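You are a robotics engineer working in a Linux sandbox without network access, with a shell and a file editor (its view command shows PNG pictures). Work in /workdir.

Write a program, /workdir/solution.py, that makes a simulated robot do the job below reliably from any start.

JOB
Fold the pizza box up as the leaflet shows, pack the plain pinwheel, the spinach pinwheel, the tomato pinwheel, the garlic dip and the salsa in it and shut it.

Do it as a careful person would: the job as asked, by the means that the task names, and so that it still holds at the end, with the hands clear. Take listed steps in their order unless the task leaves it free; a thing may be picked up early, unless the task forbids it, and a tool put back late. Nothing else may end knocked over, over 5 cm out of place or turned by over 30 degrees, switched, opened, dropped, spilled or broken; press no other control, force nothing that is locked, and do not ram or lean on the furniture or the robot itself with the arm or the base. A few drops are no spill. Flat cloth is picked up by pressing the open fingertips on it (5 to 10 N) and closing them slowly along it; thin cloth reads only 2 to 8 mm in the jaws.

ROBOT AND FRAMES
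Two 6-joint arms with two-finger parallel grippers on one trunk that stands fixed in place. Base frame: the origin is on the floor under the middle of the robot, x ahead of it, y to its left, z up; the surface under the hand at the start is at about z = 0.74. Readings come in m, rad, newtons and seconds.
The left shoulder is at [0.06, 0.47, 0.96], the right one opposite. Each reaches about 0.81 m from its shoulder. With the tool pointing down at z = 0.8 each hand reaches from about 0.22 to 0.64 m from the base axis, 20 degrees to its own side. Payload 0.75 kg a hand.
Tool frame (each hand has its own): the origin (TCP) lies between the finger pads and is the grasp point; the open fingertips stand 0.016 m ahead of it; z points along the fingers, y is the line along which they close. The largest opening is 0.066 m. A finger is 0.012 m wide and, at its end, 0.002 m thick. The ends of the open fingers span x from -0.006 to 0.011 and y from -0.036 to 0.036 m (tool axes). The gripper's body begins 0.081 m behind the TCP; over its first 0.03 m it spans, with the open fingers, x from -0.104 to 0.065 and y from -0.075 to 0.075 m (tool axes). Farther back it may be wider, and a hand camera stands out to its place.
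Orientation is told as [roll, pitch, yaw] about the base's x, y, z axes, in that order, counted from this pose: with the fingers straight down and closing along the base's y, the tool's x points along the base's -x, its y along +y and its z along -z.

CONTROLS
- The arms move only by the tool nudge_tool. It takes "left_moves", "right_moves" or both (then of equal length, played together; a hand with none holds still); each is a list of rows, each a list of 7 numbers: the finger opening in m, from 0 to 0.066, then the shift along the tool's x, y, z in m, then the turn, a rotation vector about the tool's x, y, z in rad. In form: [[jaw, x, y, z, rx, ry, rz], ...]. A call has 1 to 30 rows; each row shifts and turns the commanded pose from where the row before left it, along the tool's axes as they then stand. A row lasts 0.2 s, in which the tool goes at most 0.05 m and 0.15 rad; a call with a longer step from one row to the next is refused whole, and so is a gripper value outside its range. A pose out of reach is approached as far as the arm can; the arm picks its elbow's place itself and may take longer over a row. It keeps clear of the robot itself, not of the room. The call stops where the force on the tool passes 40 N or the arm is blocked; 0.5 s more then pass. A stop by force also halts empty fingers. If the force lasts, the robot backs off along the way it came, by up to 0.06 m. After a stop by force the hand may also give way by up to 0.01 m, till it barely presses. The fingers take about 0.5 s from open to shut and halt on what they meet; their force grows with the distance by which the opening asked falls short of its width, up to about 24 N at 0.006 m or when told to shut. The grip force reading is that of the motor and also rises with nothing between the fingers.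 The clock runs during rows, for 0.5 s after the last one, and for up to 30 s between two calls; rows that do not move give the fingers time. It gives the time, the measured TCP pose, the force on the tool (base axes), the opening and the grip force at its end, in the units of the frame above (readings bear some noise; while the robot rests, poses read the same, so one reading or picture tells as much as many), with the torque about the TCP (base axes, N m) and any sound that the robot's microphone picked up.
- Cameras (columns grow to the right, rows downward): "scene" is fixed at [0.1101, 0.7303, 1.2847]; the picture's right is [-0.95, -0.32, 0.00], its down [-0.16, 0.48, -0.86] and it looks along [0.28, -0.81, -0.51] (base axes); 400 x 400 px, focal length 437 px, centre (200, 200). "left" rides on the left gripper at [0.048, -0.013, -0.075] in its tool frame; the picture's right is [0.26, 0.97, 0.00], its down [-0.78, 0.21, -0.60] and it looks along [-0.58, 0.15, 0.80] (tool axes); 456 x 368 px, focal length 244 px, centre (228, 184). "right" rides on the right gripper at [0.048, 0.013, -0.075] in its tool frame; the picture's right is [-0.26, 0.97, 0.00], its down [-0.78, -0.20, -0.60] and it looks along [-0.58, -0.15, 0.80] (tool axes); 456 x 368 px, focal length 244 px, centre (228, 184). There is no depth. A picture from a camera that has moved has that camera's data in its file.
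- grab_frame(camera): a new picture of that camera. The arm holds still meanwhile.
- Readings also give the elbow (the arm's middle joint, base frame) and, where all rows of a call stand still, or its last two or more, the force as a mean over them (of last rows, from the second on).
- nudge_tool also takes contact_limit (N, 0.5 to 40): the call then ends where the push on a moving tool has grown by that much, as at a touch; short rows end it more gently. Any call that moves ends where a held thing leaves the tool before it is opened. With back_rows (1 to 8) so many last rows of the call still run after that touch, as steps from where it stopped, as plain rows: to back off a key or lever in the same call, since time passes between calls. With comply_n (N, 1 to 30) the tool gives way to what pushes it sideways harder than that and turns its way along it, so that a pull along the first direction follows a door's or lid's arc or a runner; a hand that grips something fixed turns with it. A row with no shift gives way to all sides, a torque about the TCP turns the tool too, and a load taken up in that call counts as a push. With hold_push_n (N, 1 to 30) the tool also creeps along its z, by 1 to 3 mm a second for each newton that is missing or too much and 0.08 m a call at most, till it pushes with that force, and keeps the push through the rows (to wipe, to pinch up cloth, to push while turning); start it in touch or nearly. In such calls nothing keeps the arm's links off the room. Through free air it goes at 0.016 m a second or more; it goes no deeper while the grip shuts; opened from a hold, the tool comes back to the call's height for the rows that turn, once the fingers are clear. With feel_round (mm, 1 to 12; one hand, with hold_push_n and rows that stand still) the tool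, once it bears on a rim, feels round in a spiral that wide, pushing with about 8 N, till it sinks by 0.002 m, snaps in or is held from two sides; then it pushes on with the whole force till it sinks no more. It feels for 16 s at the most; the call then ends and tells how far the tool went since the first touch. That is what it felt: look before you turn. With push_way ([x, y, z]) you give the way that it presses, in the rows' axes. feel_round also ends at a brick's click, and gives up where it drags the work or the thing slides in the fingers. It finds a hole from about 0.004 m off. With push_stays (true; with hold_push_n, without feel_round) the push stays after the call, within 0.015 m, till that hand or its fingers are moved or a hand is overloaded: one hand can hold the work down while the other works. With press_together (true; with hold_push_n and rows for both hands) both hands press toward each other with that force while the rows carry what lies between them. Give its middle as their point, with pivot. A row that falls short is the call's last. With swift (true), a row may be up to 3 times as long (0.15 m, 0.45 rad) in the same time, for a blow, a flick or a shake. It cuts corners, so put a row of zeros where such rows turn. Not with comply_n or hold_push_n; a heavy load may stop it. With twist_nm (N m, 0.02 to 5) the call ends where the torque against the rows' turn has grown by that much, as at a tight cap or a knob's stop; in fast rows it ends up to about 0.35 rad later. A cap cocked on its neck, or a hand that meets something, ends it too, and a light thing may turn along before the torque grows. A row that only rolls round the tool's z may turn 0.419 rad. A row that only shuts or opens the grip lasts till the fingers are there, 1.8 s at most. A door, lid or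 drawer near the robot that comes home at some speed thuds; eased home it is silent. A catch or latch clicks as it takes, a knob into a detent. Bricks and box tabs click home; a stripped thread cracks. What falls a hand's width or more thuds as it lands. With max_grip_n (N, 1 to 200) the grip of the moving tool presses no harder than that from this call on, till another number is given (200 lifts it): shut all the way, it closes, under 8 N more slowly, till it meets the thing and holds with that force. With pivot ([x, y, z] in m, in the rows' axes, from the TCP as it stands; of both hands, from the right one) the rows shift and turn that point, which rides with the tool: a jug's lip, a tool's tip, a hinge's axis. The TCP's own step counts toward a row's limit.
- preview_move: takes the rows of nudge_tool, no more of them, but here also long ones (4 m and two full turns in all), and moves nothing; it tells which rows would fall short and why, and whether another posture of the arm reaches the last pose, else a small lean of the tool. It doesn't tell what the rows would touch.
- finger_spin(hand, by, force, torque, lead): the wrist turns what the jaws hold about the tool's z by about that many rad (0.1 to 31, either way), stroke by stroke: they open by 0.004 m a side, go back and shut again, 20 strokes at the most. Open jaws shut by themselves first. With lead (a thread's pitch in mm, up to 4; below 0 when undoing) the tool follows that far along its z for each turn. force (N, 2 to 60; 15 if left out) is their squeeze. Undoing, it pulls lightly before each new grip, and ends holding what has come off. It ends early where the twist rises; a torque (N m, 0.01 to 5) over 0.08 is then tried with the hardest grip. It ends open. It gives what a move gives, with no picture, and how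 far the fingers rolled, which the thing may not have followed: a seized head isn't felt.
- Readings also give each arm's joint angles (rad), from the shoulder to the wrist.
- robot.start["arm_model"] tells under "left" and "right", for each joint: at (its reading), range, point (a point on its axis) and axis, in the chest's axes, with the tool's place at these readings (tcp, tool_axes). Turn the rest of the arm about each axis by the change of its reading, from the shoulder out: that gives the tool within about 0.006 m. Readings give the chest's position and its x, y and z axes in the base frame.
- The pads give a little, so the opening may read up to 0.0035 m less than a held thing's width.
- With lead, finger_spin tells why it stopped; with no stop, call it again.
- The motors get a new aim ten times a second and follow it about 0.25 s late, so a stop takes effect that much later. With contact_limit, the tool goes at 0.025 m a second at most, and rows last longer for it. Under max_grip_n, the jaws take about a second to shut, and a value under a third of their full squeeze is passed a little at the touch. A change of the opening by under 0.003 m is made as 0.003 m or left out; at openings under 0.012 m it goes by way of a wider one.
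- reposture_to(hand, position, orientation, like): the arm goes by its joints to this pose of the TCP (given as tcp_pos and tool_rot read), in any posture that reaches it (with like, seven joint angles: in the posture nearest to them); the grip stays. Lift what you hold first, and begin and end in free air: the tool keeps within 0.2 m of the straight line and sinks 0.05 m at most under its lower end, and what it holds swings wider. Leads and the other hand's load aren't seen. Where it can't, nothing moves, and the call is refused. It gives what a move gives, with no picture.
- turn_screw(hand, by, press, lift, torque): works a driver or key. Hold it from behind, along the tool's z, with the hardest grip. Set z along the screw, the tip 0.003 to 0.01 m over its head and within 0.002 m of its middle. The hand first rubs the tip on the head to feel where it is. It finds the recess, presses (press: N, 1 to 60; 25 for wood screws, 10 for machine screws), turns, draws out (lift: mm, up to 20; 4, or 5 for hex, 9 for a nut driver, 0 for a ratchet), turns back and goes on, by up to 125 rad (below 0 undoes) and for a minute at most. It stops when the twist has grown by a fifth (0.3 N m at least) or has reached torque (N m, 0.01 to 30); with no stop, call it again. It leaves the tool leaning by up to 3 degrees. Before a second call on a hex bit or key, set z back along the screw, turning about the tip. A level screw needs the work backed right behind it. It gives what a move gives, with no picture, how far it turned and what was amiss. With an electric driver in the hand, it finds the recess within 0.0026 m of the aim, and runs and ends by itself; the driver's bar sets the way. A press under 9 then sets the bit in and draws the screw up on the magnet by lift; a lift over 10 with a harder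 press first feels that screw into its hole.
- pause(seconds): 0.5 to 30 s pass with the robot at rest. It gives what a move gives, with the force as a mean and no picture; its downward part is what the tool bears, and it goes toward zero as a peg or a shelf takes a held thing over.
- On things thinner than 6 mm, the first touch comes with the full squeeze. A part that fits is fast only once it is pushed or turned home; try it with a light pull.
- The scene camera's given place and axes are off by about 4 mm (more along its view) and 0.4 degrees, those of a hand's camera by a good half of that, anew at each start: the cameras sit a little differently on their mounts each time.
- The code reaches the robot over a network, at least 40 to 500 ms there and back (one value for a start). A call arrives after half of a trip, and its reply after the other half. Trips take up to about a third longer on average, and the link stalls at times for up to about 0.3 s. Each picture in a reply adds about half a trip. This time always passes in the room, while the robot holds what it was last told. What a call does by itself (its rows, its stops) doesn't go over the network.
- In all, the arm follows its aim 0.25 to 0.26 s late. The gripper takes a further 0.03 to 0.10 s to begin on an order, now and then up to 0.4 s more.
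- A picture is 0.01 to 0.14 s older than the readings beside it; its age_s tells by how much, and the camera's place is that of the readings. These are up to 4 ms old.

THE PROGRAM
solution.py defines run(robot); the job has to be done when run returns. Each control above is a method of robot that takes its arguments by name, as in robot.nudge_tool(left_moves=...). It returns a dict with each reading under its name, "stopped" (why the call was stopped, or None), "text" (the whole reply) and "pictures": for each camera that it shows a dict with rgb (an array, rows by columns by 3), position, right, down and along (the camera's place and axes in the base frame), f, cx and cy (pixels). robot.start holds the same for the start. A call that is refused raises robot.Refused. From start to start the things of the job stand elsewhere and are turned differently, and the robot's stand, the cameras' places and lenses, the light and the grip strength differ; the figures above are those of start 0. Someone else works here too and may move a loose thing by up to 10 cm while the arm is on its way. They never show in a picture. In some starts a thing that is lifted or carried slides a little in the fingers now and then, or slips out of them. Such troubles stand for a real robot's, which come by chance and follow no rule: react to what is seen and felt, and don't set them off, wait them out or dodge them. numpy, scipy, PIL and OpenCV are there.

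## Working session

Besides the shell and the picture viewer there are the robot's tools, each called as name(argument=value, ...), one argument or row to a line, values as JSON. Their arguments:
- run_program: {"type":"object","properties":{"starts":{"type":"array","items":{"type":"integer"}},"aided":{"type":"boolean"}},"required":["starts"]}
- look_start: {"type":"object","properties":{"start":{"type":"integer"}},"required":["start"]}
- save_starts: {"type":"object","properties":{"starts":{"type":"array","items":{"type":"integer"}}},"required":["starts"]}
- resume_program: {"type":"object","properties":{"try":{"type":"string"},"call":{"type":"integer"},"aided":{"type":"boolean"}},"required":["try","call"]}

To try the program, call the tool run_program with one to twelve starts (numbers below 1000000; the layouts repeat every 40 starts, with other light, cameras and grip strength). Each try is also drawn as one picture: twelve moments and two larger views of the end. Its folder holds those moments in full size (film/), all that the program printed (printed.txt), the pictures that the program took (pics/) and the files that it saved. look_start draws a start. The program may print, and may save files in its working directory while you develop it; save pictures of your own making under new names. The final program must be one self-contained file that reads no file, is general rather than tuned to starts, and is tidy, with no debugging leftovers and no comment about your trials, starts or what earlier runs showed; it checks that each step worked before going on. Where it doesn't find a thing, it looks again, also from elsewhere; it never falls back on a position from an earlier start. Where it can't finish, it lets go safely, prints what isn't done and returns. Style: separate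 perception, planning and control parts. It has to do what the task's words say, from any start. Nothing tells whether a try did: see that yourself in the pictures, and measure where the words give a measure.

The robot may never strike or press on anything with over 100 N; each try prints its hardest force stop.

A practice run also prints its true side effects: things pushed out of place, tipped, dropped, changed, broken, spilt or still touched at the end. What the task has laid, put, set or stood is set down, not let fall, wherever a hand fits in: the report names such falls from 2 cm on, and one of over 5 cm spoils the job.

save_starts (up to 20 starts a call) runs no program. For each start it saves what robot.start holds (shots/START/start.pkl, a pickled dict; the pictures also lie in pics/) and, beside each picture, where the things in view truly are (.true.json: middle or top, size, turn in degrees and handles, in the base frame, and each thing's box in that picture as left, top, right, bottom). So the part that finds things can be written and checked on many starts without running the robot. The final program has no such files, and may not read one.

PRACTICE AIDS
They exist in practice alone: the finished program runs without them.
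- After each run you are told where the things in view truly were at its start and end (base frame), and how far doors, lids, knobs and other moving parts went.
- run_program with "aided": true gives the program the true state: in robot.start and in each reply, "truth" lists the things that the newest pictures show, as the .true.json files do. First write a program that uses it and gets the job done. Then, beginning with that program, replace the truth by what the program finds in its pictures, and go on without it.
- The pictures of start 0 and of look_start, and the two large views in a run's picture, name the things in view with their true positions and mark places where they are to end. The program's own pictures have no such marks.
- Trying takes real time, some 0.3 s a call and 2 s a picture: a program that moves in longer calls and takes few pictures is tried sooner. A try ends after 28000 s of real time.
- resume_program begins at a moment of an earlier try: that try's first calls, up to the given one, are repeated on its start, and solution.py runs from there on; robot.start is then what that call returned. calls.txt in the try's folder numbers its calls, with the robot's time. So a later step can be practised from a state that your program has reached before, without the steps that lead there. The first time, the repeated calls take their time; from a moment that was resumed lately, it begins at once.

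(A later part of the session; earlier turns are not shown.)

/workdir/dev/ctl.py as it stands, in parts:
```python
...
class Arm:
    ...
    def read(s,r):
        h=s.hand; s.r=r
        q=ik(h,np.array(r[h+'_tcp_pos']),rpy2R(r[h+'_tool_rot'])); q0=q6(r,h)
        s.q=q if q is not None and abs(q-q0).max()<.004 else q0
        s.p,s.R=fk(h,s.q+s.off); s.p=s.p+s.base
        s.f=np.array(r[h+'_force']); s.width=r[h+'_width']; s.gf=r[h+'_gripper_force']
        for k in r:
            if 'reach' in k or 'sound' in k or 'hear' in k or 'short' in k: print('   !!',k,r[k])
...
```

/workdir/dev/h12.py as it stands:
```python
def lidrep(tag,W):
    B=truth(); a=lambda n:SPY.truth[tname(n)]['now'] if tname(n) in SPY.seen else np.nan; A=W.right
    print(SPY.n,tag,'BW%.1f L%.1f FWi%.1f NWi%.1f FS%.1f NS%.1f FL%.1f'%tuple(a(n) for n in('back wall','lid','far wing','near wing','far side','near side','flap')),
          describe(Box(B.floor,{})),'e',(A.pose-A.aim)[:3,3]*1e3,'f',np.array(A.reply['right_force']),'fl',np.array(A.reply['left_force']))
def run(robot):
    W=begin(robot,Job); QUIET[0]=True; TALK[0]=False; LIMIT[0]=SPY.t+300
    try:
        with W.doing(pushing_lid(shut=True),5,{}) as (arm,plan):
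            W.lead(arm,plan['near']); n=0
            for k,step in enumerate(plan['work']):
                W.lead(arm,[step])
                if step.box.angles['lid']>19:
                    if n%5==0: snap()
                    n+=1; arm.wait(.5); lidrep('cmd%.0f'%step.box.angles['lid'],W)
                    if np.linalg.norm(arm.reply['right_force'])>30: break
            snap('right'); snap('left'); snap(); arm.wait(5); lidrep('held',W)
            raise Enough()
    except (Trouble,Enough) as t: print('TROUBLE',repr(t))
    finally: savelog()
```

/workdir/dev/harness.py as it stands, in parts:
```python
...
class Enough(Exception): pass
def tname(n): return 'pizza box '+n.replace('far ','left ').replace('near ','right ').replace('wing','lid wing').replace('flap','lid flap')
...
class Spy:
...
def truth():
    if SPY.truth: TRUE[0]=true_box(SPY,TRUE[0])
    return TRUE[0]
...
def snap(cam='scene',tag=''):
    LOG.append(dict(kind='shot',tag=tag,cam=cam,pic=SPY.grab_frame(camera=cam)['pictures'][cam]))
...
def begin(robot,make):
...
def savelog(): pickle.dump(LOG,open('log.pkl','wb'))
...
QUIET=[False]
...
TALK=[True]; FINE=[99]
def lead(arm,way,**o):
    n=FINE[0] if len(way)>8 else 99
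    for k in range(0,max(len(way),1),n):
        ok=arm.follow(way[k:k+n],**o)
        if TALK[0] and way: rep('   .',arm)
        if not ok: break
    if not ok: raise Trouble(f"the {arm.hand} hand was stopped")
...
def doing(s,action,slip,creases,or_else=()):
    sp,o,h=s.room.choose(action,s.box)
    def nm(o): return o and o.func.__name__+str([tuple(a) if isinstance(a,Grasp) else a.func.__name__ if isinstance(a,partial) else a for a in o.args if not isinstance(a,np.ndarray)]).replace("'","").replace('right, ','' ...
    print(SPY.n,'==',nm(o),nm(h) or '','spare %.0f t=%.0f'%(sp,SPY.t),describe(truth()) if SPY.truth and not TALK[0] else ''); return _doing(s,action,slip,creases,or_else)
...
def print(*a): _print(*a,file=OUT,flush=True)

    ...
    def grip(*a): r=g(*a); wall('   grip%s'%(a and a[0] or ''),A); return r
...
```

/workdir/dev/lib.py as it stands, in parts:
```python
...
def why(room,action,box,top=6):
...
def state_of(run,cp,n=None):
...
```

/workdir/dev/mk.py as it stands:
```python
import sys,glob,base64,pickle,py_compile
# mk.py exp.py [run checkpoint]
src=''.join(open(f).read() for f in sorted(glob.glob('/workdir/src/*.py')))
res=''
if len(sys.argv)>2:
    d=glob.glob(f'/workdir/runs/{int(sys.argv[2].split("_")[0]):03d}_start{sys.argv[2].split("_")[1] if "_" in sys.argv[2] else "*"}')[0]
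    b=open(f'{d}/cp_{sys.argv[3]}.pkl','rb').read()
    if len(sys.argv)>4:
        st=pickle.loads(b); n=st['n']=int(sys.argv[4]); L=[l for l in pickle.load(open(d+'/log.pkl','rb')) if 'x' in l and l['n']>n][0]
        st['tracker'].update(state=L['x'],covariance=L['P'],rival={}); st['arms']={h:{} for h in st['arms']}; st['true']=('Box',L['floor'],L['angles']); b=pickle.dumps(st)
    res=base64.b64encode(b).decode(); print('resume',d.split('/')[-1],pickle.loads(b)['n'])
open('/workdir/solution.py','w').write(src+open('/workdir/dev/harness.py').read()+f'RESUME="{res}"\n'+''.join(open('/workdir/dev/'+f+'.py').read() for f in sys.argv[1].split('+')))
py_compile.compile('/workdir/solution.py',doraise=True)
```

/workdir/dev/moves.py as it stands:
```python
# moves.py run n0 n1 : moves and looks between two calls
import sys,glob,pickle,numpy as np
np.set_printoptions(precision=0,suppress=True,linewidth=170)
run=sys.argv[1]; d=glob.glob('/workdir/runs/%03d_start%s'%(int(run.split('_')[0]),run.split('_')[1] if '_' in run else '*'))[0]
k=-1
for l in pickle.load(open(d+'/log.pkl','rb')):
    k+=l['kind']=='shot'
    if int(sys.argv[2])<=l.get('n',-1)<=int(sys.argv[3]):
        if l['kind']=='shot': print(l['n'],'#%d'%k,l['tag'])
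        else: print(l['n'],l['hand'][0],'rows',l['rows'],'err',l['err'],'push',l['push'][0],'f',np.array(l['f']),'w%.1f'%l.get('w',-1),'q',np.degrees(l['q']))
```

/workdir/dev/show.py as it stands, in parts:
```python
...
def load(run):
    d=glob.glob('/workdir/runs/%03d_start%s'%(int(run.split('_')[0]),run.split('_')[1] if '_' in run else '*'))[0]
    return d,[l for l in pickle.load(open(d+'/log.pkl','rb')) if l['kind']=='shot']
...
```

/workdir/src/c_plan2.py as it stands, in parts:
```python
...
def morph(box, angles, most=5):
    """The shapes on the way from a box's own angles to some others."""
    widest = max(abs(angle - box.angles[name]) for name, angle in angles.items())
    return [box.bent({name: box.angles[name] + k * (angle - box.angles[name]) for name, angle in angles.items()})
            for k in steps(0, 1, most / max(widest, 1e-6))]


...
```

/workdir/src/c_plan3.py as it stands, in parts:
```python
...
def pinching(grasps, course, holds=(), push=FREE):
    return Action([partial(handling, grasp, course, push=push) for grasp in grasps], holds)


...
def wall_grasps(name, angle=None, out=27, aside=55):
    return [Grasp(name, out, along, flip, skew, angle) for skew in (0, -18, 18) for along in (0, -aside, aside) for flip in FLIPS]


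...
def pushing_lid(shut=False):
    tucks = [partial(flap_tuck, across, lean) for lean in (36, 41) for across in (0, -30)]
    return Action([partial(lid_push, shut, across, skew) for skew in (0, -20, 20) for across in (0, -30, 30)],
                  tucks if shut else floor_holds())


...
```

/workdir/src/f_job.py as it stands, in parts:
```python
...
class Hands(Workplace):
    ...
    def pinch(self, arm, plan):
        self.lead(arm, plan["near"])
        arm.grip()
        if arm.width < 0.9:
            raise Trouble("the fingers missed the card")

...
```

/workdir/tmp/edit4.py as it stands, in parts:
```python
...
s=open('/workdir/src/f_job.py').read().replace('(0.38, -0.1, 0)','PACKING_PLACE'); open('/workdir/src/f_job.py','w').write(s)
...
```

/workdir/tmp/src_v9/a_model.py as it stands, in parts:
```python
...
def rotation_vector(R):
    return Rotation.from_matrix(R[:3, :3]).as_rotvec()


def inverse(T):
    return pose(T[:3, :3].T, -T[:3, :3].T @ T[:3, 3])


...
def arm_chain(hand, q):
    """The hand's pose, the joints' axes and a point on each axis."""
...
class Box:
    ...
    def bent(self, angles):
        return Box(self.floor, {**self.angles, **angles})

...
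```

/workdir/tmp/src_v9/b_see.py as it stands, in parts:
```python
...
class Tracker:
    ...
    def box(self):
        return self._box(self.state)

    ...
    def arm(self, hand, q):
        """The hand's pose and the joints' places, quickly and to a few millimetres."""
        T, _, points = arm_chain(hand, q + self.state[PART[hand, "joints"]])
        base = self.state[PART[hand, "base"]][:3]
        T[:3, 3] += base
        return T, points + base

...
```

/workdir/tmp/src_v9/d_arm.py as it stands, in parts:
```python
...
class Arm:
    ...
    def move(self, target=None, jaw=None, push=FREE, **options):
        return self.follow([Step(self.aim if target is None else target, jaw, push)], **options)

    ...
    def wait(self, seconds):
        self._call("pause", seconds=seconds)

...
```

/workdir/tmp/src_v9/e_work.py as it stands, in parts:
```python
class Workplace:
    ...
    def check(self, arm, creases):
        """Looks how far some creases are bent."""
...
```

```bash
cd /workdir; cat runs/070_start81/out.txt | cut -c1-200; ls runs/070_start81/pics | tail; cat dev/mont.py
```

```text
629 == lid_push[True, 0, 0] flap_tuck[0, 36] spare 14 t=1576 [376 -109 1.1d] FW=89 WT=93 IW=86 BW=39 L=8 FL=82 FS=90 FFE=90 FBE=86 FWi=83 NS=90 NFE=90 NBE=85 NWi=83
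651 cmd19 BW90.5 L16.7 FWi82.8 NWi83.0 FSnan NSnan FLnan [376 -111 0.9d]  e [-1.5  2.9  3. ] f [-0.9 -2.2 -3.4] fl [-1.1  3.8  1.9]
653 cmd20 BW90.5 L22.7 FWi82.8 NWi83.0 FSnan NSnan FLnan [376 -111 0.9d]  e [-2.1  2.5  2.8] f [-1.9 -3.8 -1.2] fl [-2.4  3.9  1.8]
655 cmd23 BW90.5 L23.1 FWi82.8 NWi83.0 FSnan NSnan FLnan [376 -110 0.6d]  e [-1.4  2.   3.5] f [ 0.3 -1.9 -4.7] fl [-1.4  3.5  0.7]
657 cmd26 BW90.5 L24.7 FWi82.8 NWi83.0 FSnan NSnan FLnan [376 -110 0.6d]  e [-1.4  1.2  3.6] f [-2.3 -3.7 -1.8] fl [-1.7  3.7  2. ]
659 cmd29 BW90.5 L28.7 FWi82.8 NWi83.0 FSnan NSnan FLnan [376 -110 0.6d]  e [-1.3  1.9  2.5] f [-4.8 -5.8  2.7] fl [-1.6  2.6  1.5]
662 cmd32 BW90.5 L31.8 FWi82.8 NWi83.0 FSnan NSnan FLnan [376 -110 0.6d]  e [-1.7  2.1  1.6] f [-5.  -5.8  2.9] fl [-1.2  3.1  0.7]
664 cmd34 BW90.5 L35.0 FWi82.8 NWi83.0 FSnan NSnan FLnan [376 -110 0.6d]  e [-1.3  2.4  1.2] f [-4.8 -5.6  2.3] fl [-1.1  3.3  1.7]
666 cmd37 BW90.5 L37.2 FWi82.8 NWi83.0 FSnan NSnan FLnan [376 -110 0.6d]  e [-1.4  1.4  0.6] f [-3.7 -5.5  1.9] fl [-2.4  3.   0.5]
668 cmd40 BW90.5 L40.5 FWi82.8 NWi83.0 FSnan NSnan FLnan [376 -110 0.6d]  e [-1.9  1.5  0. ] f [-2.7 -5.3  2.4] fl [-0.8  2.4  0.4]
670 cmd43 BW90.5 L40.8 FWi82.7 NWi82.9 FSnan NSnan FLnan [376 -110 0.6d]  e [-1.3 -0.1  0.9] f [-4.5 -8.3  2.8] fl [-1.   3.4  0.6]
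673 cmd46 BW90.6 L40.9 FWi82.5 NWi82.8 FSnan NSnan FLnan [377 -109 0.6d]  e [-0.5 -1.7  2.3] f [ -5.4 -10.2   6.4] fl [-1.6  4.2  0.6]
675 cmd49 BW90.6 L41.0 FWi82.2 NWi82.5 FSnan NSnan FLnan [378 -106 0.9d]  e [ 1.2 -2.1  3.8] f [ -6.5 -11.5   9.4] fl [-0.5  3.7  1.1]
677 cmd52 BW90.7 L41.0 FWi81.7 NWi82.1 FSnan NSnan FLnan [379 -106 0.6d]  e [ 2.2 -3.6  5.3] f [ -6.4 -12.8  13.6] fl [-0.9  5.3  1.1]
679 cmd55 BW90.8 L41.0 FWi81.2 NWi81.6 FSnan NSnan FLnan [380 -105 0.8d]  e [ 3.5 -5.   7.2] f [ -7.4 -15.1  18.3] fl [-0.2  5.2  1.8]
681 cmd58 BW91.0 L40.8 FWi80.8 NWi81.2 FSnan NSnan FLnan [382 -102 0.6d]  e [ 5.3 -5.   9.4] f [ -9.3 -16.8  20.3] fl [-0.4  5.9  2.3]
684 cmd60 BW91.2 L40.6 FWi80.4 NWi80.7 FSnan NSnan FLnan [383 -101 0.9d]  e [ 7.  -6.  11.6] f [-10.1 -18.3  22.6] fl [-1.   7.1  2.2]
688 held BW91.3 L40.5 FWi79.9 NWi80.2 FS89.6 NS89.6 FL82.4 [384 -101 0.9d]  e [ 7.3 -5.6 11.6] f [ -8. -18.  22.] fl [-0.9  7.7  1.2]
TROUBLE Enough()
733_scene.json
733_scene.png
744_scene.json
744_scene.png
746_right.json
746_right.png
747_left.json
747_left.png
748_scene.json
748_scene.png
import sys
from PIL import Image, ImageDraw
# mont.py out cols scale files...
out,cols,sc=sys.argv[1],int(sys.argv[2]),float(sys.argv[3]); fs=sys.argv[4:]
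ims=[Image.open(f).convert('RGB') for f in fs]
ims=[i.resize((int(i.width*sc),int(i.height*sc)),Image.LANCZOS) for i in ims]
w=max(i.width for i in ims);h=max(i.height for i in ims)
W=Image.new('RGB',(w*cols,h*((len(ims)+cols-1)//cols)))
for k,i in enumerate(ims):
    ImageDraw.Draw(i).text((2,2),fs[k].split('/')[-1][:-4],fill=(255,255,0))
    W.paste(i,((k%cols)*w,(k//cols)*h))
W.save(out)
```

```bash
cd /workdir && python3 dev/mont.py tmp/m.png 3 1.3 runs/070_start81/pics/746_right.png runs/070_start81/pics/747_left.png runs/070_start81/pics/748_scene.png
```

```text
(no output)
```

View /workdir/tmp/m.png

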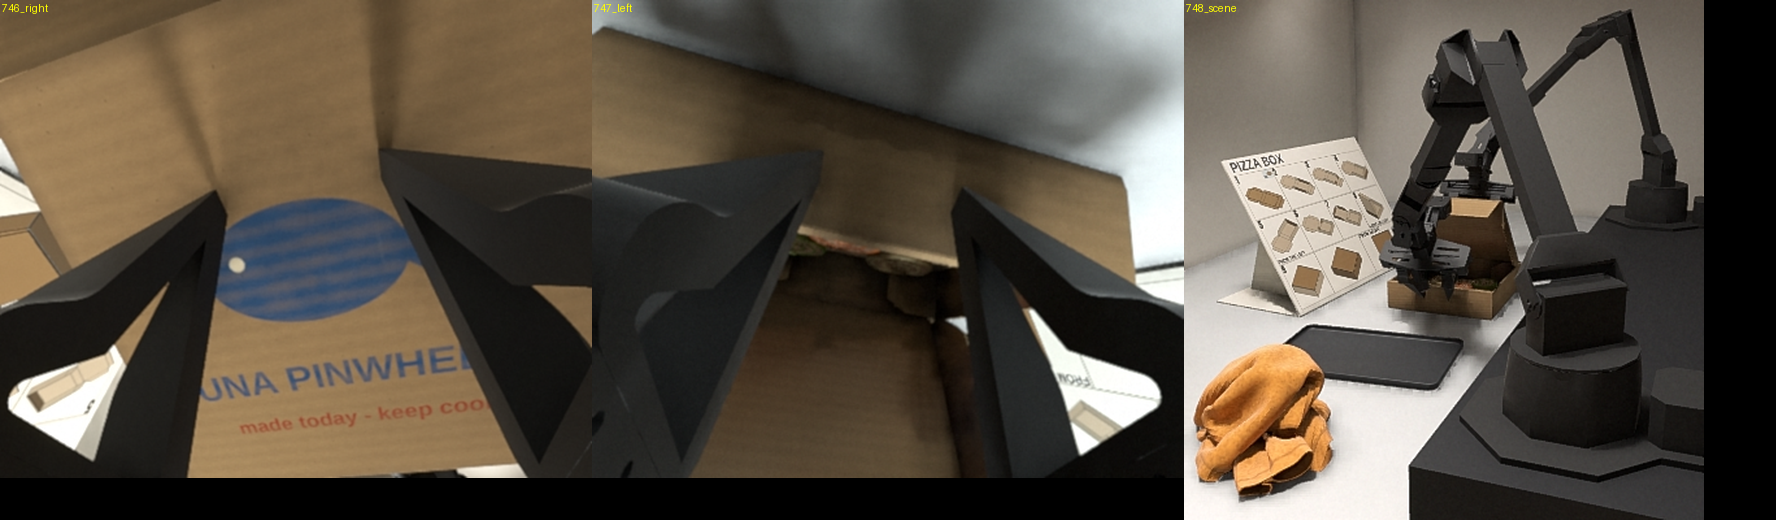

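```bash
cd /workdir
cat > dev/h13.py <<'E'
def run(robot):
    W=begin(robot,Job); QUIET[0]=True; TALK[0]=False; LIMIT[0]=SPY.t+600
    a=lambda n:SPY.truth[tname(n)]['now'] if tname(n) in SPY.seen else np.nan
    holds=[partial(hold_down,"left",(-5,4,21.3),l,h,20,newtons=18) for l,h in((32,100),(38,115),(37,98))]
    try:
        for wing,out,top,rel in (("far wing",26,147,97),("near wing",22,147,97)):
            W.check(W.right,[wing,'lid','back wall'])
            def course(box): return morph(box,{wing:top}),morph(box.bent({wing:top}),{wing:rel},8),box.bent({wing:84})
            with W.doing(pinching(wall_grasps(wing,84,out,30),course,holds),5,{wing:4}) as (arm,plan):
                W.pinch(arm,plan); snap(); print('pinched',a(wing),arm.width,arm.squeeze)
                W.lead(arm,plan['work']); snap('right'); print('top',a(wing),arm.width,arm.squeeze,'BW',a('back wall'),a('lid'))
                arm.wait(10); print('top',a(wing),arm.width)
                W.lead(arm,plan['back']); snap('right'); print('back',a(wing),arm.width)
                for j in (6,10,14,18,22,28):
                    arm.move(jaw=j); print(' open',j,a(wing))
            snap(); arm.wait(5); print('free',a('far wing'),a('near wing'))
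        W.check(W.right,['far wing','near wing','lid','back wall'])
        print('est',W.box.angles)
        with W.doing(pushing_lid(shut=True),5,{}) as (arm,plan):
            W.lead(arm,plan['near']); n=0
            for k,step in enumerate(plan['work']):
                W.lead(arm,[step])
                if step.box.angles['lid']>33:
                    if n%5==0: snap()
                    n+=1; lidrep('cmd%.0f'%step.box.angles['lid'],W)
                    if np.linalg.norm(arm.reply['right_force'])>25: break
            raise Enough()
    except (Trouble,Enough) as t: print('TROUBLE',repr(t))
    finally: savelog()
E
sed -n 1,4p dev/h12.py > dev/hl.py; python3 dev/mk.py hl+h13 69_81 g
```

```text
resume 069_start81 629
```

resume_program(
  try="069_start81",
  call=629,
  aided=true,
)

```text
start 81: the program ran to its end; ended at 1580 s after 2 calls; force stops 0; side effects: none; picture: runs/071_start81/film.png
truly, at the start (base frame, m): pizza box middle [0.378, -0.132, 0.741], turned 179.0 degrees; plain pinwheel middle [0.498, 0.265, 0.754], turned -84.0 degrees; pizza box inside top [0.378, -0.134, 0.743], turned 179.0 degrees; spinach pinwheel middle [0.413, 0.257, 0.754], turned -14.0 degrees; tomato pinwheel middle [0.328, 0.249, 0.754], turned 56.0 degrees; garlic dip middle [0.466, 0.18, 0.754], turned 96.0 degrees; salsa middle [0.376, 0.171, 0.754], turned 96.0 degrees; pizza box front wall middle [0.381, -0.006, 0.741], turned to -0.0 degrees (shut 90.0, open 0.0); pizza box wall top middle [0.381, 0.022, 0.741], turned to -0.0 degrees (shut 90.0, open 0.0); pizza box right front ear middle [0.26, -0.002, 0.741], turned to -0.0 degrees (shut 90.0, open 0.0); pizza box inner wall middle [0.382, 0.049, 0.741], turned to 0.0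 degrees (shut 90.0, open 0.0); pizza box right side middle [0.257, -0.129, 0.741], turned to 0.0 degrees (shut 90.0, open 0.0); pizza box left front ear middle [0.502, -0.007, 0.741], turned to -0.0 degrees (shut 90.0, open 0.0); small orange t-shirt middle [0.422, 0.468, 0.772], its own corners (two of the hem, then the upper outer ends) [[0.501, 0.473, 0.741], [0.429, 0.465, 0.741], [0.373, 0.567, 0.741], [0.477, 0.391, 0.741]], the middle of its top edge [0.338, 0.491, 0.745], 20% lying open; pizza box left side middle [0.499, -0.135, 0.741], turned to 0.0 degrees (shut 90.0, open 0.0); black serving tray middle [0.417, 0.216, 0.746], turned 96.0 degrees
truly, at the end (base frame, m): pizza box middle [0.376, -0.109, 0.741], turned -179.0 degrees; plain pinwheel middle [0.416, -0.141, 0.753], turned 167.0 degrees; pizza box inside top [0.376, -0.111, 0.743], turned -179.0 degrees; spinach pinwheel middle [0.336, -0.146, 0.753], turned -149.0 degrees; tomato pinwheel middle [0.371, -0.105, 0.753], turned 82.0 degrees; garlic dip middle [0.412, -0.064, 0.753], turned -11.0 degrees; salsa middle [0.334, -0.064, 0.753], turned 77.0 degrees; pizza box lid flap middle [0.381, -0.369, 0.928], turned to 82.4 degrees (shut 90.0, open 0.0); pizza box wall top middle [0.374, -0.011, 0.79], turned to 93.2 degrees (shut 90.0, open 0.0); pizza box right lid wing middle [0.285, -0.306, 0.858], turned to 83.0 degrees (shut 90.0, open 0.0); pizza box inner wall middle [0.374, -0.014, 0.766], turned to 85.9 degrees (shut 90.0, open 0.0); pizza box front wall middle [0.374, -0.007, 0.766], turned to 89.4 degrees (shut 90.0, open 0.0); pizza box lid middle [0.38, -0.316, 0.842], turned to 7.9 degrees (shut 90.0, open 0.0); pizza box right side middle [0.279, -0.111, 0.766], turned to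 89.5 degrees (shut 90.0, open 0.0); pizza box left lid wing middle [0.474, -0.302, 0.858], turned to 82.8 degrees (shut 90.0, open 0.0); pizza box left side middle [0.473, -0.107, 0.766], turned to 89.7 degrees (shut 90.0, open 0.0)
truly, parts that move: pizza box front wall turns from 90 (shut) to 0 (open) degrees: -0 at the start, -0 to 89.4 on the way, 89.4 at the end; pizza box wall top turns from 90 (shut) to 0 (open) degrees: -0 at the start, -0 to 93.2 on the way, 93.2 at the end; pizza box right front ear turns from 90 (shut) to 0 (open) degrees: -0 at the start, -0 to -0 on the way, -0 at the end; pizza box inner wall turns from 90 (shut) to 0 (open) degrees: 0 at the start, 0 to 85.9 on the way, 85.9 at the end; pizza box right side turns from 90 (shut) to 0 (open) degrees: 0 at the start, 0 to 89.5 on the way, 89.5 at the end; pizza box left front ear turns from 90 (shut) to 0 (open) degrees: -0 at the start, -0 to -0 on the way, -0 at the end; pizza box left side turns from 90 (shut) to 0 (open) degrees: 0 at the start, 0 to 89.7 on the way, 89.7 at the end; pizza box lid flap turns from 90 (shut) to 0 (open) degrees: 82.4 at the start, 82.4 to 82.4 on the way, 82.4 at the end
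```

```bash
cd /workdir && cat runs/071_start81/out.txt | cut -c1-200; cat dev/lib.py
```

```text
631 == handling[(far wing, 26, 0, 1, -18, 84), <function run.<locals>.course at 0x7f33c96bfc40>] hold_down[left, (-5, 4, 21.3), 32, 100, 20] spare -12 t=1579 [376 -109 1.1d] FW=89 WT=93 IW=86 BW=39 L=
TROUBLE Trouble('there is no room for the hands')
import glob,pickle,time,json,sys
exec(''.join(open(f).read() for f in sorted(glob.glob('/workdir/src/*.py'))))
from PIL import Image, ImageDraw
np.set_printoptions(precision=1,suppress=True,linewidth=170)
SHORT={n:''.join(w[0] for w in n.split()).upper() for n in CREASES}; SHORT.update({'far wing':'FWi','near wing':'NWi','flap':'FL'})
def overlay(tr,sight,rgb,state=None,tag=''):
    state=tr.state if state is None else state
    cam=tr._view(state,sight.hand,sight.q,sight.heading)[1]; o=outline_of(tr._box(state),cam); im=rgb.copy(); P=sight.picture
    im[P.misfit(o.drawn)]=(255,0,255)
    e=~P.open&grown(P.open,1); im[e]=(0,120,255)
    g=P.card_edges(o.pixels,o.normals,3)
    for p,x in zip(o.pixels,g): cv2.circle(im,tuple(int(round(v*8)) for v in p),8,(255,0,0) if not abs(x)<2 else (0,255,0),-1,shift=3)
    im=Image.fromarray(im); ImageDraw.Draw(im).text((2,2),tag,fill=(255,255,0)); return im
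def montage(ims,cols=3,sc=1,out='/workdir/tmp/m.png'):
    w,h=int(456*sc),int(368*sc); W=Image.new('RGB',(w*cols,h*((len(ims)+cols-1)//cols)))
    for k,im in enumerate(ims): W.paste(im.resize((w,h),Image.LANCZOS),((k%cols)*w,(k//cols)*h))
    W.save(out)
def startof(s): return pickle.load(open(f'/workdir/shots/{s}/start.pkl','rb'))
def why(room,action,box,top=6):
    out=[]
    for hold in (action.holds or [None])[:2]:
      H=hold and hold(box)
      for o in ([hold] if hold else [])+list(action.options):
        plan=o(box); q=None; m={}
        def put(k,v,tag):
            if v<m.get(k,(99,))[0]: m[k]=(v,tag)
        for pn,part in plan.parts.items():
            for k,step in enumerate(part):
                tag='%s%d'%(pn[0],k); q=room.tracker.joints_for(plan.hand,step.pose,q)
                if q is None: put('FAR',-999,tag); break
                T,_,J=arm_chain(plan.hand,q); P,R=arm_balls(T,J,step.jaw or plan.start.jaw); n=2*len(FINGER_POINTS)
                put('reach',(0.602-np.linalg.norm(J[4]-J[0]))/MM,tag); put('robot',ROBOT.gap(P,R),tag)
                j=np.minimum(q-JOINT_RANGE[0],JOINT_RANGE[1]-q).argmin(); put('q%d'%j,(joint_margin(q)-.04)*200,tag); put('straight',(q[4]-.22)*200,tag)
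                for name,th in room.things.items():
                    if th: put(name,Solids(th).gap(P,R),tag)
                if H and o is not hold and room.tracker.joints_for(H.hand,H.contact) is not None: put('other',Solids(room._arm_blocks(H.hand,room.tracker.joints_for(H.hand,H.contact),H.start.jaw,25)).gap(P,R),tag)
                g=Solids([table_block(2)]).gap(P[n:],R[n:]); g<0 and put('table',g,tag)
                if step.box: g=Solids(box_blocks(step.box,2)).gap(P[n:],R[n:]); g<0 and put('box',g,tag)
            if q is None: break
        args=[tuple(a) if isinstance(a,Grasp) else a for a in o.args if not isinstance(a,(partial,np.ndarray))]
        out.append((min([v for v,_ in m.values()]+[99])+(1e4 if o is hold else 0),('HOLD ' if o is hold else '')+str(args)+' '+' '.join('%s=%.0f@%s'%(k,*v) for k,v in m.items() if v[0]<14)))
      for _,l in sorted(out,key=lambda t:-t[0])[:top]: print('   ',l)
      break
def unplain(o):
    if isinstance(o,tuple) and len(o)==3 and isinstance(o[0],str) and o[0]=='Box': return Box(*o[1:])
    if isinstance(o,dict): return {k:unplain(v) for k,v in o.items()}
    return o
def state_of(run,cp,n=None):
    d=glob.glob('/workdir/runs/%03d_start%s'%(int(run.split('_')[0]),run.split('_')[1]))[0]
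    st=unplain(pickle.load(open(f'{d}/cp_{cp}.pkl','rb'))); tr=Tracker.__new__(Tracker); tr.__dict__.update(st['tracker']); tr.free_views={}
    if n:
        l=[l for l in pickle.load(open(d+'/log.pkl','rb')) if 'x' in l and l['n']>=n][0]; tr.state,tr.covariance=l['x'].copy(),l['P'].copy(); tr.rival=l['rival']
    class A: pass
    arms={}
    for h,a in st['arms'].items(): arms[h]=A(); arms[h].__dict__.update(a)
    room=Room(tr,arms); room.things=st['things']; return tr,room,st
def place(T): return '[%.0f %.0f %.0f]'%(*T[:2,3]*1e3,np.degrees(np.arctan2(T[1,0],T[0,0])))
```

```bash
cd /workdir && cat > tmp/t.py <<'E'
exec(open('/workdir/dev/lib.py').read())
tr,room,st=state_of('69_81','g')
holds=[partial(hold_down,"left",(-5,4,21.3),l,h,20,newtons=18) for l,h in((32,100),(38,115),(37,98))]
for w in ('far wing','near wing'):
    why(room,pinching(wall_grasps(w,84,26,30),partial(bend,{w:147}),holds),tr.box,4)
E
python3 tmp/t.py
```

```text
    HOLD ['left', (-5, 4, 21.3), 32, 100, 20] goods=-14@n3
    [('far wing', 26, -30, 1, -18, 84)] other=14@w8 box=-2@b0
    [('far wing', 26, 0, 1, -18, 84)] other=-15@w8 box=-1@w12
    [('far wing', 26, 0, 1, 0, 84)] reach=5@n0 q4=1@n0 other=-22@w3
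    HOLD ['left', (-5, 4, 21.3), 32, 100, 20] goods=-14@n3
    [('near wing', 26, 30, 1, 0, 84)] q4=5@w12
    [('near wing', 26, 0, 1, 18, 84)] box=-1@w12
    [('near wing', 26, 30, -1, 18, 84)] other=9@b3 box=-2@w12
```

```bash
cd /workdir && sed -i "s/^    holds=\[partial(hold_down/    del W.room.things['goods']\n&/" dev/h13.py && python3 dev/mk.py hl+h13 69_81 g
```

```text
resume 069_start81 629
```

resume_program(
  try="069_start81",
  call=629,
  aided=true,
)

```text
start 81: the program ran to its end; ended at 1750 s after 99 calls; force stops 0; side effects: pizza box lid is still touched; picture: runs/072_start81/film.png
truly, at the start (base frame, m): pizza box middle [0.378, -0.132, 0.741], turned 179.0 degrees; plain pinwheel middle [0.498, 0.265, 0.754], turned -84.0 degrees; pizza box inside top [0.378, -0.134, 0.743], turned 179.0 degrees; spinach pinwheel middle [0.413, 0.257, 0.754], turned -14.0 degrees; tomato pinwheel middle [0.328, 0.249, 0.754], turned 56.0 degrees; garlic dip middle [0.466, 0.18, 0.754], turned 96.0 degrees; salsa middle [0.376, 0.171, 0.754], turned 96.0 degrees; pizza box front wall middle [0.381, -0.006, 0.741], turned to -0.0 degrees (shut 90.0, open 0.0); pizza box wall top middle [0.381, 0.022, 0.741], turned to -0.0 degrees (shut 90.0, open 0.0); pizza box right front ear middle [0.26, -0.002, 0.741], turned to -0.0 degrees (shut 90.0, open 0.0); pizza box inner wall middle [0.382, 0.049, 0.741], turned to 0.0 degrees (shut 90.0, open 0.0); pizza box right side middle [0.257, -0.129, 0.741], turned to 0.0 degrees (shut 90.0, open 0.0); pizza box left front ear middle [0.502, -0.007, 0.741], turned to -0.0 degrees (shut 90.0, open 0.0); small orange t-shirt middle [0.422, 0.468, 0.772], its own corners (two of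 the hem, then the upper outer ends) [[0.501, 0.473, 0.741], [0.429, 0.465, 0.741], [0.373, 0.567, 0.741], [0.477, 0.391, 0.741]], the middle of its top edge [0.338, 0.491, 0.745], 20% lying open; pizza box left side middle [0.499, -0.135, 0.741], turned to 0.0 degrees (shut 90.0, open 0.0); black serving tray middle [0.417, 0.216, 0.746], turned 96.0 degrees
truly, at the end (base frame, m): pizza box middle [0.374, -0.107, 0.741], turned -180.0 degrees; plain pinwheel middle [0.413, -0.139, 0.753], turned 166.0 degrees; pizza box inside top [0.374, -0.108, 0.743], turned -180.0 degrees; spinach pinwheel middle [0.333, -0.143, 0.753], turned -149.0 degrees; tomato pinwheel middle [0.369, -0.104, 0.752], turned 80.0 degrees; garlic dip middle [0.41, -0.063, 0.753], turned -12.0 degrees; salsa middle [0.332, -0.061, 0.753], turned 76.0 degrees; pizza box lid middle [0.374, -0.114, 0.814], turned to 75.1 degrees (shut 90.0, open 0.0); pizza box back wall middle [0.374, -0.208, 0.766], turned to 90.5 degrees (shut 90.0, open 0.0); pizza box lid flap middle [0.374, -0.013, 0.82], turned to 82.4 degrees (shut 90.0, open 0.0); pizza box right back ear middle [0.305, -0.205, 0.766], turned to 90.0 degrees (shut 90.0, open 0.0); pizza box left back ear middle [0.443, -0.205, 0.766], turned to 90.0 degrees (shut 90.0, open 0.0); pizza box wall top middle [0.374, -0.008, 0.79], turned to 93.2 degrees (shut 90.0, open 0.0); pizza box right lid wing middle [0.281, -0.107, 0.797], turned to 87.6 degrees (shut 90.0, open 0.0); pizza box left lid wing middle [0.467, -0.106, 0.797], turned to 87.7 degrees (shut 90.0, open 0.0); pizza box front wall middle [0.374, -0.005, 0.766], turned to 89.4 degrees (shut 90.0, open 0.0)
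truly, parts that move: pizza box front wall turns from 90 (shut) to 0 (open) degrees: -0 at the start, -0 to 89.5 on the way, 89.4 at the end; pizza box wall top turns from 90 (shut) to 0 (open) degrees: -0 at the start, -0 to 93.2 on the way, 93.2 at the end; pizza box right front ear turns from 90 (shut) to 0 (open) degrees: -0 at the start, -0 to -0 on the way, -0 at the end; pizza box inner wall turns from 90 (shut) to 0 (open) degrees: 0 at the start, 0 to 85.9 on the way, 85.9 at the end; pizza box right side turns from 90 (shut) to 0 (open) degrees: 0 at the start, 0 to 89.5 on the way, 89.5 at the end; pizza box left front ear turns from 90 (shut) to 0 (open) degrees: -0 at the start, -0 to 89.6 on the way, 89.6 at the end; pizza box left side turns from 90 (shut) to 0 (open) degrees: 0 at the start, 0 to 89.7 on the way, 89.6 at the end; pizza box lid flap turns from 90 (shut) to 0 (open) degrees: 82.4 at the start, 82.4 to 82.4 on the way, 82.4 at the end
```

```bash
cd /workdir && cat runs/072_start81/out.txt | cut -c1-200
```

```text
631 == handling[(far wing, 26, 0, 1, -18, 84), <function run.<locals>.course at 0x7f325ccefc40>] hold_down[left, (-5, 4, 21.3), 37, 98, 20] spare -2 t=1579 [376 -109 1.1d] FW=89 WT=93 IW=86 BW=39 L=8 
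pinched 84.5 2.0 22.9
top 142.7 2.4 23.2 BW 39.6 2.9
top 142.5 2.4
back 95.5 2.0
 open 6 88.9
 open 10 85.5
 open 14 84.8
 open 18 84.8
 open 22 84.8
 open 28 84.8
free 84.8 83.0
658 == handling[(near wing, 22, 30, 1, 0, 84), <function run.<locals>.course at 0x7f32472dd120>] hold_down[left, (-5, 4, 21.3), 32, 100, 20] spare -0 t=1642 [375 -110 0.3d] FW=89 WT=93 IW=86 BW=38 L=8
pinched 84.6 2.0 22.7
top 144.1 2.0 22.8 BW 35.3 9.7
top 143.9 2.0
back 96.3 2.0
 open 6 92.2
 open 10 88.8
 open 14 85.7
 open 18 85.7
 open 22 85.7
 open 28 85.7
free 84.8 85.7
est {'front wall': np.float64(89.41352375830466), 'wall top': np.float64(85.92259219523663), 'inner wall': np.float64(93.99690089048504), 'back wall': np.float64(38.1361101315029), 'lid': np.float64(7
684 == lid_push[True, 0, 0] flap_tuck[0, 36] spare 14 t=1702 [375 -110 0.3d] FW=89 WT=93 IW=86 BW=37 L=8 FL=82 FS=90 FFE=90 FBE=86 FWi=85 NS=90 NFE=90 NBE=85 NWi=83
712 cmd34 BW90.5 L33.7 FWi84.8 NWi85.7 FSnan NSnan FL82.4 [374 -108 0.3d]  e [-2.   2.5 -0.1] f [-4.6 -5.2  2.6] fl [-5.2  6.5  2.5]
713 cmd37 BW90.5 L36.1 FWi84.8 NWi85.7 FSnan NSnan FL82.4 [374 -108 0.3d]  e [-1.6  1.8 -0.2] f [-4.9 -7.7  3.5] fl [-4.3  5.6  2.3]
714 cmd40 BW90.5 L38.6 FWi84.8 NWi85.7 FSnan NSnan FL82.4 [374 -108 -0.0d]  e [-2.4  1.2 -0.6] f [-4.9 -6.6  2.5] fl [-4.3  5.   1.8]
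715 cmd43 BW90.5 L41.1 FWi84.8 NWi85.7 FSnan NSnan FL82.4 [374 -108 -0.0d]  e [-2.7  1.  -0.3] f [-4.4 -6.9  2.1] fl [-3.3  5.9  1.1]
716 cmd46 BW90.5 L43.7 FWi85.8 NWi85.7 FSnan NSnan FL82.4 [374 -107 0.3d]  e [-2.4  0.9 -0.6] f [-5.  -7.3  3.3] fl [-4.   5.5  1.4]
718 cmd49 BW90.5 L46.0 FWi86.3 NWi86.1 FSnan NSnan FL82.4 [374 -107 0.3d]  e [-2.2 -0.1 -0.3] f [-5.7 -7.2  2.5] fl [-3.5  5.6  1.4]
719 cmd52 BW90.5 L48.8 FWi86.9 NWi86.7 FSnan NSnan FL82.4 [374 -107 0.3d]  e [-2.6 -0.6 -0.6] f [-4.7 -7.4  2.6] fl [-3.6  5.2  2.4]
720 cmd55 BW90.5 L52.5 FWi87.5 NWi87.4 FSnan NSnan FL82.4 [374 -107 0.0d]  e [-2.6 -0.5 -1. ] f [-5.  -6.3  1.8] fl [-3.   5.5  1.4]
721 cmd58 BW90.5 L55.8 FWi87.5 NWi87.4 FSnan NSnan FL82.4 [374 -107 -0.0d]  e [-2.9 -0.8 -1.6] f [-3.2 -6.5  2.7] fl [-3.6  6.4  2.2]
722 cmd60 BW90.5 L58.4 FWi87.5 NWi87.4 FSnan NSnan FL82.4 [374 -107 -0.0d]  e [-2.9 -1.1 -1.5] f [-4.5 -6.4  2.4] fl [-2.7  5.3  2.1]
724 cmd63 BW90.5 L62.6 FWi87.6 NWi87.5 FSnan NSnan FL82.4 [374 -107 -0.0d]  e [-3.1 -1.4 -1.9] f [-4.8 -7.4  3.1] fl [-2.2  4.2  0.5]
725 cmd66 BW90.5 L67.0 FWi87.6 NWi87.5 FSnan NSnan FL82.4 [374 -107 -0.0d]  e [-2.9 -1.9 -2.9] f [-6.  -7.4  2.8] fl [-2.5  5.3  2.1]
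726 cmd69 BW90.5 L71.3 FWi87.7 NWi87.6 FSnan NSnan FL82.4 [374 -107 -0.0d]  e [-2.8 -2.3 -3.3] f [-5.  -7.2  3.7] fl [-1.5  5.1  1.3]
727 cmd72 BW90.5 L75.0 FWi87.7 NWi87.6 FSnan NSnan FL82.4 [374 -107 -0.0d]  e [-2.9 -2.7 -3.5] f [-6.  -7.4  3.4] fl [-2.1  5.3  0.6]
TROUBLE Enough()
```

```bash
cd /workdir; python3 dev/moves.py 69_57 338 431 | cut -c1-165 | awk '$1<355 || $1>402'
```

```text
338 l rows 1 err [-5. -4.  1.] push [ 0.  0. -2.] f [-2. -4.  7.] w-1.0 q [ 66.  57.  56. -19.  60.  72.]
339 l rows 5 err [-3.  1. -4.] push [0. 0. 0.] f [ 5. -7. -4.] w-1.0 q [ 67.  50.  58. -18.  68.  72.]
340 r rows 10 err [ 0. -1. -2.] push [0. 0. 0.] f [ 7.  4. -4.] w-1.0 q [ 25.  25. 108.  44.  43. -99.]
342 r rows 24 err [-0. -1. -1.] push [0. 0. 0.] f [-10.  -7.   1.] w-1.0 q [33. 35. 77. 43. 65. 47.]
343 #78 r fits m602 s0.0 z12 err -3 -2 -0.3d WT=80-35~10 IW=99-60~11
345 r rows 35 err [-2. -1. -1.] push [0. 0. 0.] f [2. 1. 2.] w-1.0 q [  26.   33.  105.   68.   56. -139.]
346 #79 r fits m656 s0.0 z1 err -3 -2 -0.3d FW=90-8~6 WT=80+3~7 IW=99-5~22
347 r rows 5 err [-0. -2. -0.] push [0. 0. 0.] f [-2.  1. -5.] w-1.0 q [  19.   27.  104.   53.   62. -144.]
348 #80 r fits m641 s0.0 z4 err -3 -7 -0.4d FW=90-17~4 WT=80+11~4 IW=99-4~16
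349 r rows 27 err [ 1.  1. -0.] push [0. 0. 0.] f [-7. -5.  4.] w-1.0 q [ 27.  34. 101.  70.  52.  24.]
350 #81 r fits m439 s0.0 z15 err -3 -7 -0.3d FW=90-7~2 IW=99-15~16
351 r rows 4 err [0. 2. 1.] push [0. 0. 0.] f [-1. -0. -6.] w-1.0 q [27. 33. 92. 55. 57. 46.]
352 #82 r fits m605 s0.0 z1 err -3 -7 -0.3d FW=90-6~2 IW=99-16~16
406 l rows 40 err [-0.  1. -2.] push [0. 0. 0.] f [5. 0. 3.] w-1.0 q [-11. -24. 111.  -4.  93. -10.]
407 r rows 9 err [ -3.  -5. -11.] push [0. 0. 0.] f [-2. -5. -2.] w-1.0 q [  54.   46.   60.   -4.   74. -129.]
409 #96 r fits m292 s0.0 z2 err -4 -2 -0.5d FBE=85-3~2
410 r rows 6 err [ 1.  1. -2.] push [0. 0. 0.] f [3. 4. 2.] w-1.0 q [  54.   52.   61.   -4.   66. -129.]
411 r rows 1 err [ 1. -0. -2.] push [0. 0. 0.] f [-6. -8.  3.] w-1.0 q [  54.   52.   61.   -4.   67. -129.]
412 r rows 10 err [ 0.  0. -1.] push [0. 0. 0.] f [ -8. -15.   2.] w-1.0 q [  58.   57.   51.   -4.   72. -122.]
413 r rows 4 err [-0.  2.  1.] push [0. 0. 0.] f [ 2. -0. -5.] w-1.0 q [  58.   53.   47.   -4.   79. -121.]
414 r rows 12 err [-1.  1.  1.] push [0. 0. 0.] f [ 6. 11. -3.] w-1.0 q [ 61.  37.  84. -35.  75. -83.]
415 #97 r fits m265 s0.1 z0 err -3 -3 -0.3d FBE=85-3~3
416 r rows 30 err [-1.  0. -3.] push [0. 0. 0.] f [-6. -8. -1.] w-1.0 q [ 52.  38.  72.  13.  65. 103.]
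417 #98 r fits m468 s0.0 z1 err -4 -1 -0.1d FBE=85-3~2
418 r rows 11 err [-1. -0. -0.] push [0. 0. 0.] f [ -8. -15.   0.] w-1.0 q [58. 52. 46. -4. 81. 58.]
419 #99 r fits m320 s0.0 z3 err -4 -2 -0.2d FBE=85-3~2
420 r rows 6 err [-1.  2.  1.] push [0. 0. 0.] f [1. 2. 3.] w-1.0 q [58. 57. 50. -4. 72. 59.]
421 r rows 1 err [-1.  1.  1.] push [0. 0. 0.] f [-6. -8.  3.] w-1.0 q [58. 57. 50. -4. 72. 59.]
422 r rows 21 err [-12.   5.  -8.] push [ 0.  0. -7.] f [ 4.  5. 15.] w-1.0 q [ 12.  20. 127.  87.  77. -55.]
424 r rows 17 err [0. 2. 4.] push [0. 0. 0.] f [ -8. -13.   4.] w-1.0 q [58. 56. 51. -4. 72. 59.]
425 r rows 4 err [1. 1. 2.] push [0. 0. 0.] f [ 0. -0. -5.] w-1.0 q [58. 53. 47. -4. 79. 59.]
427 r rows 34 err [-0.  3. -0.] push [0. 0. 0.] f [ 2.  6. -4.] w-1.0 q [ 78.   6. 143. -64.  65. 126.]
428 #100 r fits m561 s0.0 z2 err -4 -1 -0.7d IW=59+35~1 FS=85+3~0 FBE=86-4~3 NS=85+3~0
430 r rows 40 err [-0. -1.  1.] push [0. 0. 0.] f [-11. -15.  -0.] w-1.0 q [  58.   54.   43.   -4.   83. -120.]
431 #101 r diff m52 s9.7 z0 err -7 -5 0.1d WT=54+31~1 IW=59+35~1 FS=85+3~0 FBE=86-4~3 NS=85+3~0
```

```bash
cd /workdir && cat > tmp/t.py <<'E'
exec(open('/workdir/dev/lib.py').read())
import re
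for d in sorted(glob.glob('/workdir/runs/069_start*')):
    t=open(d+'/out.txt').read().split('\n'); L=pickle.load(open(d+'/log.pkl','rb'))
    heads=[l for l in t if re.match(r'\d+ (==|DONE)',l)]
    for a,b in zip(heads,heads[1:]):
        m=re.match(r'(\d+) == handling\[\((far|near) wing, 26',a)
        if not m: continue
        n0,n1=int(m[1]),int(b.split()[0]); k='FWi' if m[2]=='far' else 'NWi'
        mv=[l for l in L if l['kind']=='move' and n0<l['n']<=n1 and l['hand']=='right']; sh=[l for l in L if 'x' in l and n0<l['n']<=n1]
        i=[j for j,l in enumerate(mv) if l['rows']==1][0]; top=mv[i+1]; s=[x for x in sh if x['n']<top['n']][-1]
        rot=np.degrees(rotation_vector(inverse(arm_chain('right',top['aim'])[0])@arm_chain('right',top['q'])[0]))
        print(d[-7:],k,re.search(k+r'=(\d+)',b)[1],a.split('wing, ')[1][:14],'rot',rot,'e',top['err'],s['tag'].split('err')[1][:14],re.findall(r' (?:BW|L)=\S+',s['tag']),re.findall(r'(?:BW| L)=\S+',a),'>',re.findall(r'(?:BW| L)=\S+',b))
E
python3 tmp/t.py
```

```text
start17 FWi 84 26, 0, 1, 0, 8 rot [-0.4 -0.   0.2] e [-1.6  1.2 -1.7]  -2 -3 -0.2d W [] ['BW=26', ' L=-3'] > ['BW=26']
start17 NWi 80 26, 0, 1, 0, 8 rot [-0.8 -0.2 -0.7] e [1.2 0.5 0.3]  -2 -1 -1.1d W [] ['BW=25', ' L=-3'] > ['BW=28']
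start57 FWi 85 26, 0, 1, 0, 8 rot [-0.7 -0.2  0.1] e [-3.4  0.8 -1.7]  -3 -4 -0.1d F [] ['BW=15', ' L=4'] > ['BW=12', ' L=7']
start57 NWi 82 26, 0, 1, 0, 8 rot [-0.9  0.  -0.6] e [ 1.6 -1.4  0.2]  -3 -4 -0.4d F [] ['BW=12', ' L=-3'] > ['BW=8']
start80 FWi 84 26, 0, 1, 0, 8 rot [-0.2 -0.3 -0.1] e [-1.4  2.3 -1.2]  1 4 1.3d IW=9 [] ['BW=23'] > ['BW=23']
start80 NWi 76 26, 0, 1, 0, 8 rot [-0.2 -0.3 -0.4] e [ 1.1 -0.9  0.3]  1 5 0.9d IW=9 [] ['BW=24'] > ['BW=24']
start80 NWi 84 26, 0, 1, 0, 8 rot [ 0.1 -0.4  0.2] e [ 1.6 -2.4 -0.4]  1 4 0.8d IW=9 [] ['BW=24'] > ['BW=18']
start81 FWi 83 26, 0, 1, 0, 8 rot [-0.8  0.2  1.1] e [ 0.2 -6.7 -2.7]  3 -0 0.4d WT= [] ['BW=25', ' L=-3'] > ['BW=25', ' L=-2']
start81 NWi 83 26, 0, 1, 0, 8 rot [-0.5 -0.7 -0.1] e [ 0.4 -3.6 -3.4]  4 -2 -0.4d WT [' BW=25+3~1', ' L=-3-4~1'] ['BW=25', ' L=-4'] > ['BW=25', ' L=-4']
start82 FWi 84 26, 0, 1, 0, 8 rot [-0.8  0.1  1.2] e [ 0.4 -0.9 -3. ]  0 0 0.5d WT=8 [] ['BW=26', ' L=-2'] > ['BW=27', ' L=-2']
start82 NWi 85 26, 0, 1, 0, 8 rot [-0.9 -0.1 -0.5] e [ 2.   0.9 -0.9]  -0 -0 -0.2d W [] ['BW=28', ' L=-3'] > ['BW=23']
start85 FWi 84 26, 0, 1, 0, 8 rot [-0.1 -0.4 -0.1] e [-3.2  1.7 -0.2]  2 -0 0.6d WT= [] ['BW=26', ' L=-2'] > ['BW=25']
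start85 NWi 84 26, 0, 1, 0, 8 rot [-0.3 -0.3 -0. ] e [-0.5 -1.2  0.9]  1 0 0.3d WT=7 [] ['BW=25', ' L=-2'] > ['BW=25', ' L=-3']
start87 FWi 84 26, 0, 1, 0, 8 rot [-0.3  0.2  0.1] e [-0.1  0.6 -3. ]  5 -3 0.1d IW= [] ['BW=26'] > ['BW=26']
start87 NWi 84 26, 0, 1, 0, 8 rot [-0.3 -0.5  0. ] e [-0.2 -1.5 -2.1]  4 -2 0.2d IW= [] ['BW=27', ' L=-3'] > ['BW=25']
start87 FWi 84 26, 0, 1, 0, 8 rot [-0.5  0.5  0.5] e [-0.  -4.4 -4.2]  4 1 -0.5d IW= [' L=-2-3~1'] ['BW=25'] > ['BW=24']
start89 FWi 83 26, 0, 1, 0, 8 rot [-0.7  0.2  0.7] e [-0.5 -3.1 -3.1]  3 0 0.2d WT=7 [] ['BW=25'] > ['BW=25']
start89 NWi 83 26, 0, 1, 0, 8 rot [-1.  -0.7  0.2] e [ 0.1 -2.4 -2.7]  1 -1 0.5d WT= [] ['BW=25', ' L=-3'] > ['BW=27', ' L=-3']
start93 FWi 83 26, 0, 1, 0, 8 rot [-0.5 -0.   0.9] e [ 1.5 -1.8 -1.3]  -1 3 0.8d FWi [] ['BW=23'] > ['BW=22']
start93 NWi 85 26, 0, 1, 0, 8 rot [-1.  -0.2 -0.4] e [ 2.5 -0.8 -1.3]  -1 -0 0.7d FW [] ['BW=24', ' L=-4'] > ['BW=18']
start95 FWi 83 26, 0, 1, 0, 8 rot [-0.5  0.   0.2] e [ 1.9 -3.2 -2.1]  1 0 0.3d NBE= [] ['BW=26'] > ['BW=26', ' L=-2']
start95 NWi 80 26, 0, 1, 0, 8 rot [-0.4 -0.2 -0.6] e [ 4.5 -1.6  0.1]  1 1 -0.3d FL= [] ['BW=26', ' L=-5'] > ['BW=21', ' L=-3']
start96 FWi 85 26, 0, 1, 0, 8 rot [-0.6  0.2  0.1] e [-1.6 -2.3 -2.2]  4 -7 -0.7d BW [' BW=20+4~1', ' L=4-4~1'] ['BW=21', ' L=4'] > ['BW=20', ' L=4']
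start96 NWi 83 26, 0, 1, 0, 8 rot [-0.8 -0.1 -0.4] e [ 3.3 -1.5 -0.2]  3 -4 -0.6d FB [] ['BW=22', ' L=-3'] > ['BW=17']
start98 FWi 84 26, 0, 1, 0, 8 rot [-0.4 -0.3  1. ] e [-0.  -1.7 -2.1]  -4 2 0.4d WT= [] ['BW=27'] > ['BW=26']
start98 NWi 85 26, 0, 1, 0, 8 rot [-0.8  0.1 -0.8] e [ 1.7 -1.4 -0.1]  -4 -1 -0.0d W [] ['BW=25', ' L=-3'] > ['BW=21']
```

```bash
cd /workdir && python3 - <<'E'
s=open('dev/h13.py').read()
s=s.replace('(("far wing",26,147,97),("near wing",22,147,97))','(("near wing",18,158,97),("far wing",20,152,97))')
s=s.replace("def run(robot):","TOO_TIGHT=-25\ndef run(robot):")
s=s.replace("W.lead(arm,plan['work']); snap('right');","W.lead(arm,plan['work'][:-4]); snap('right')\n                for st in plan['work'][-4:]: W.lead(arm,[st]); print('cmd',st.box.angles[wing],a(wing),arm.width,a('back wall'),a('lid'),(arm.pose-arm.aim)[:3,3]*1e3,arm.reply['right_force'])\n               ")
s=s[:s.index("        print('est'")]+"""        print('est',W.box.angles['far wing'],W.box.angles['near wing'])
        for k in range(3):
            W.right.grip(); print('empty',W.right.width,W.right.squeeze); W.right.wait(.5); print('empty',W.right.width); W.right.move(jaw=20)
    except (Trouble,Enough) as t: print('TROUBLE',repr(t))
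    finally: savelog()
"""
open('dev/h13.py','w').write(s)
E
python3 dev/mk.py hl+h13 69_81 g
```

```text
resume 069_start81 629
```

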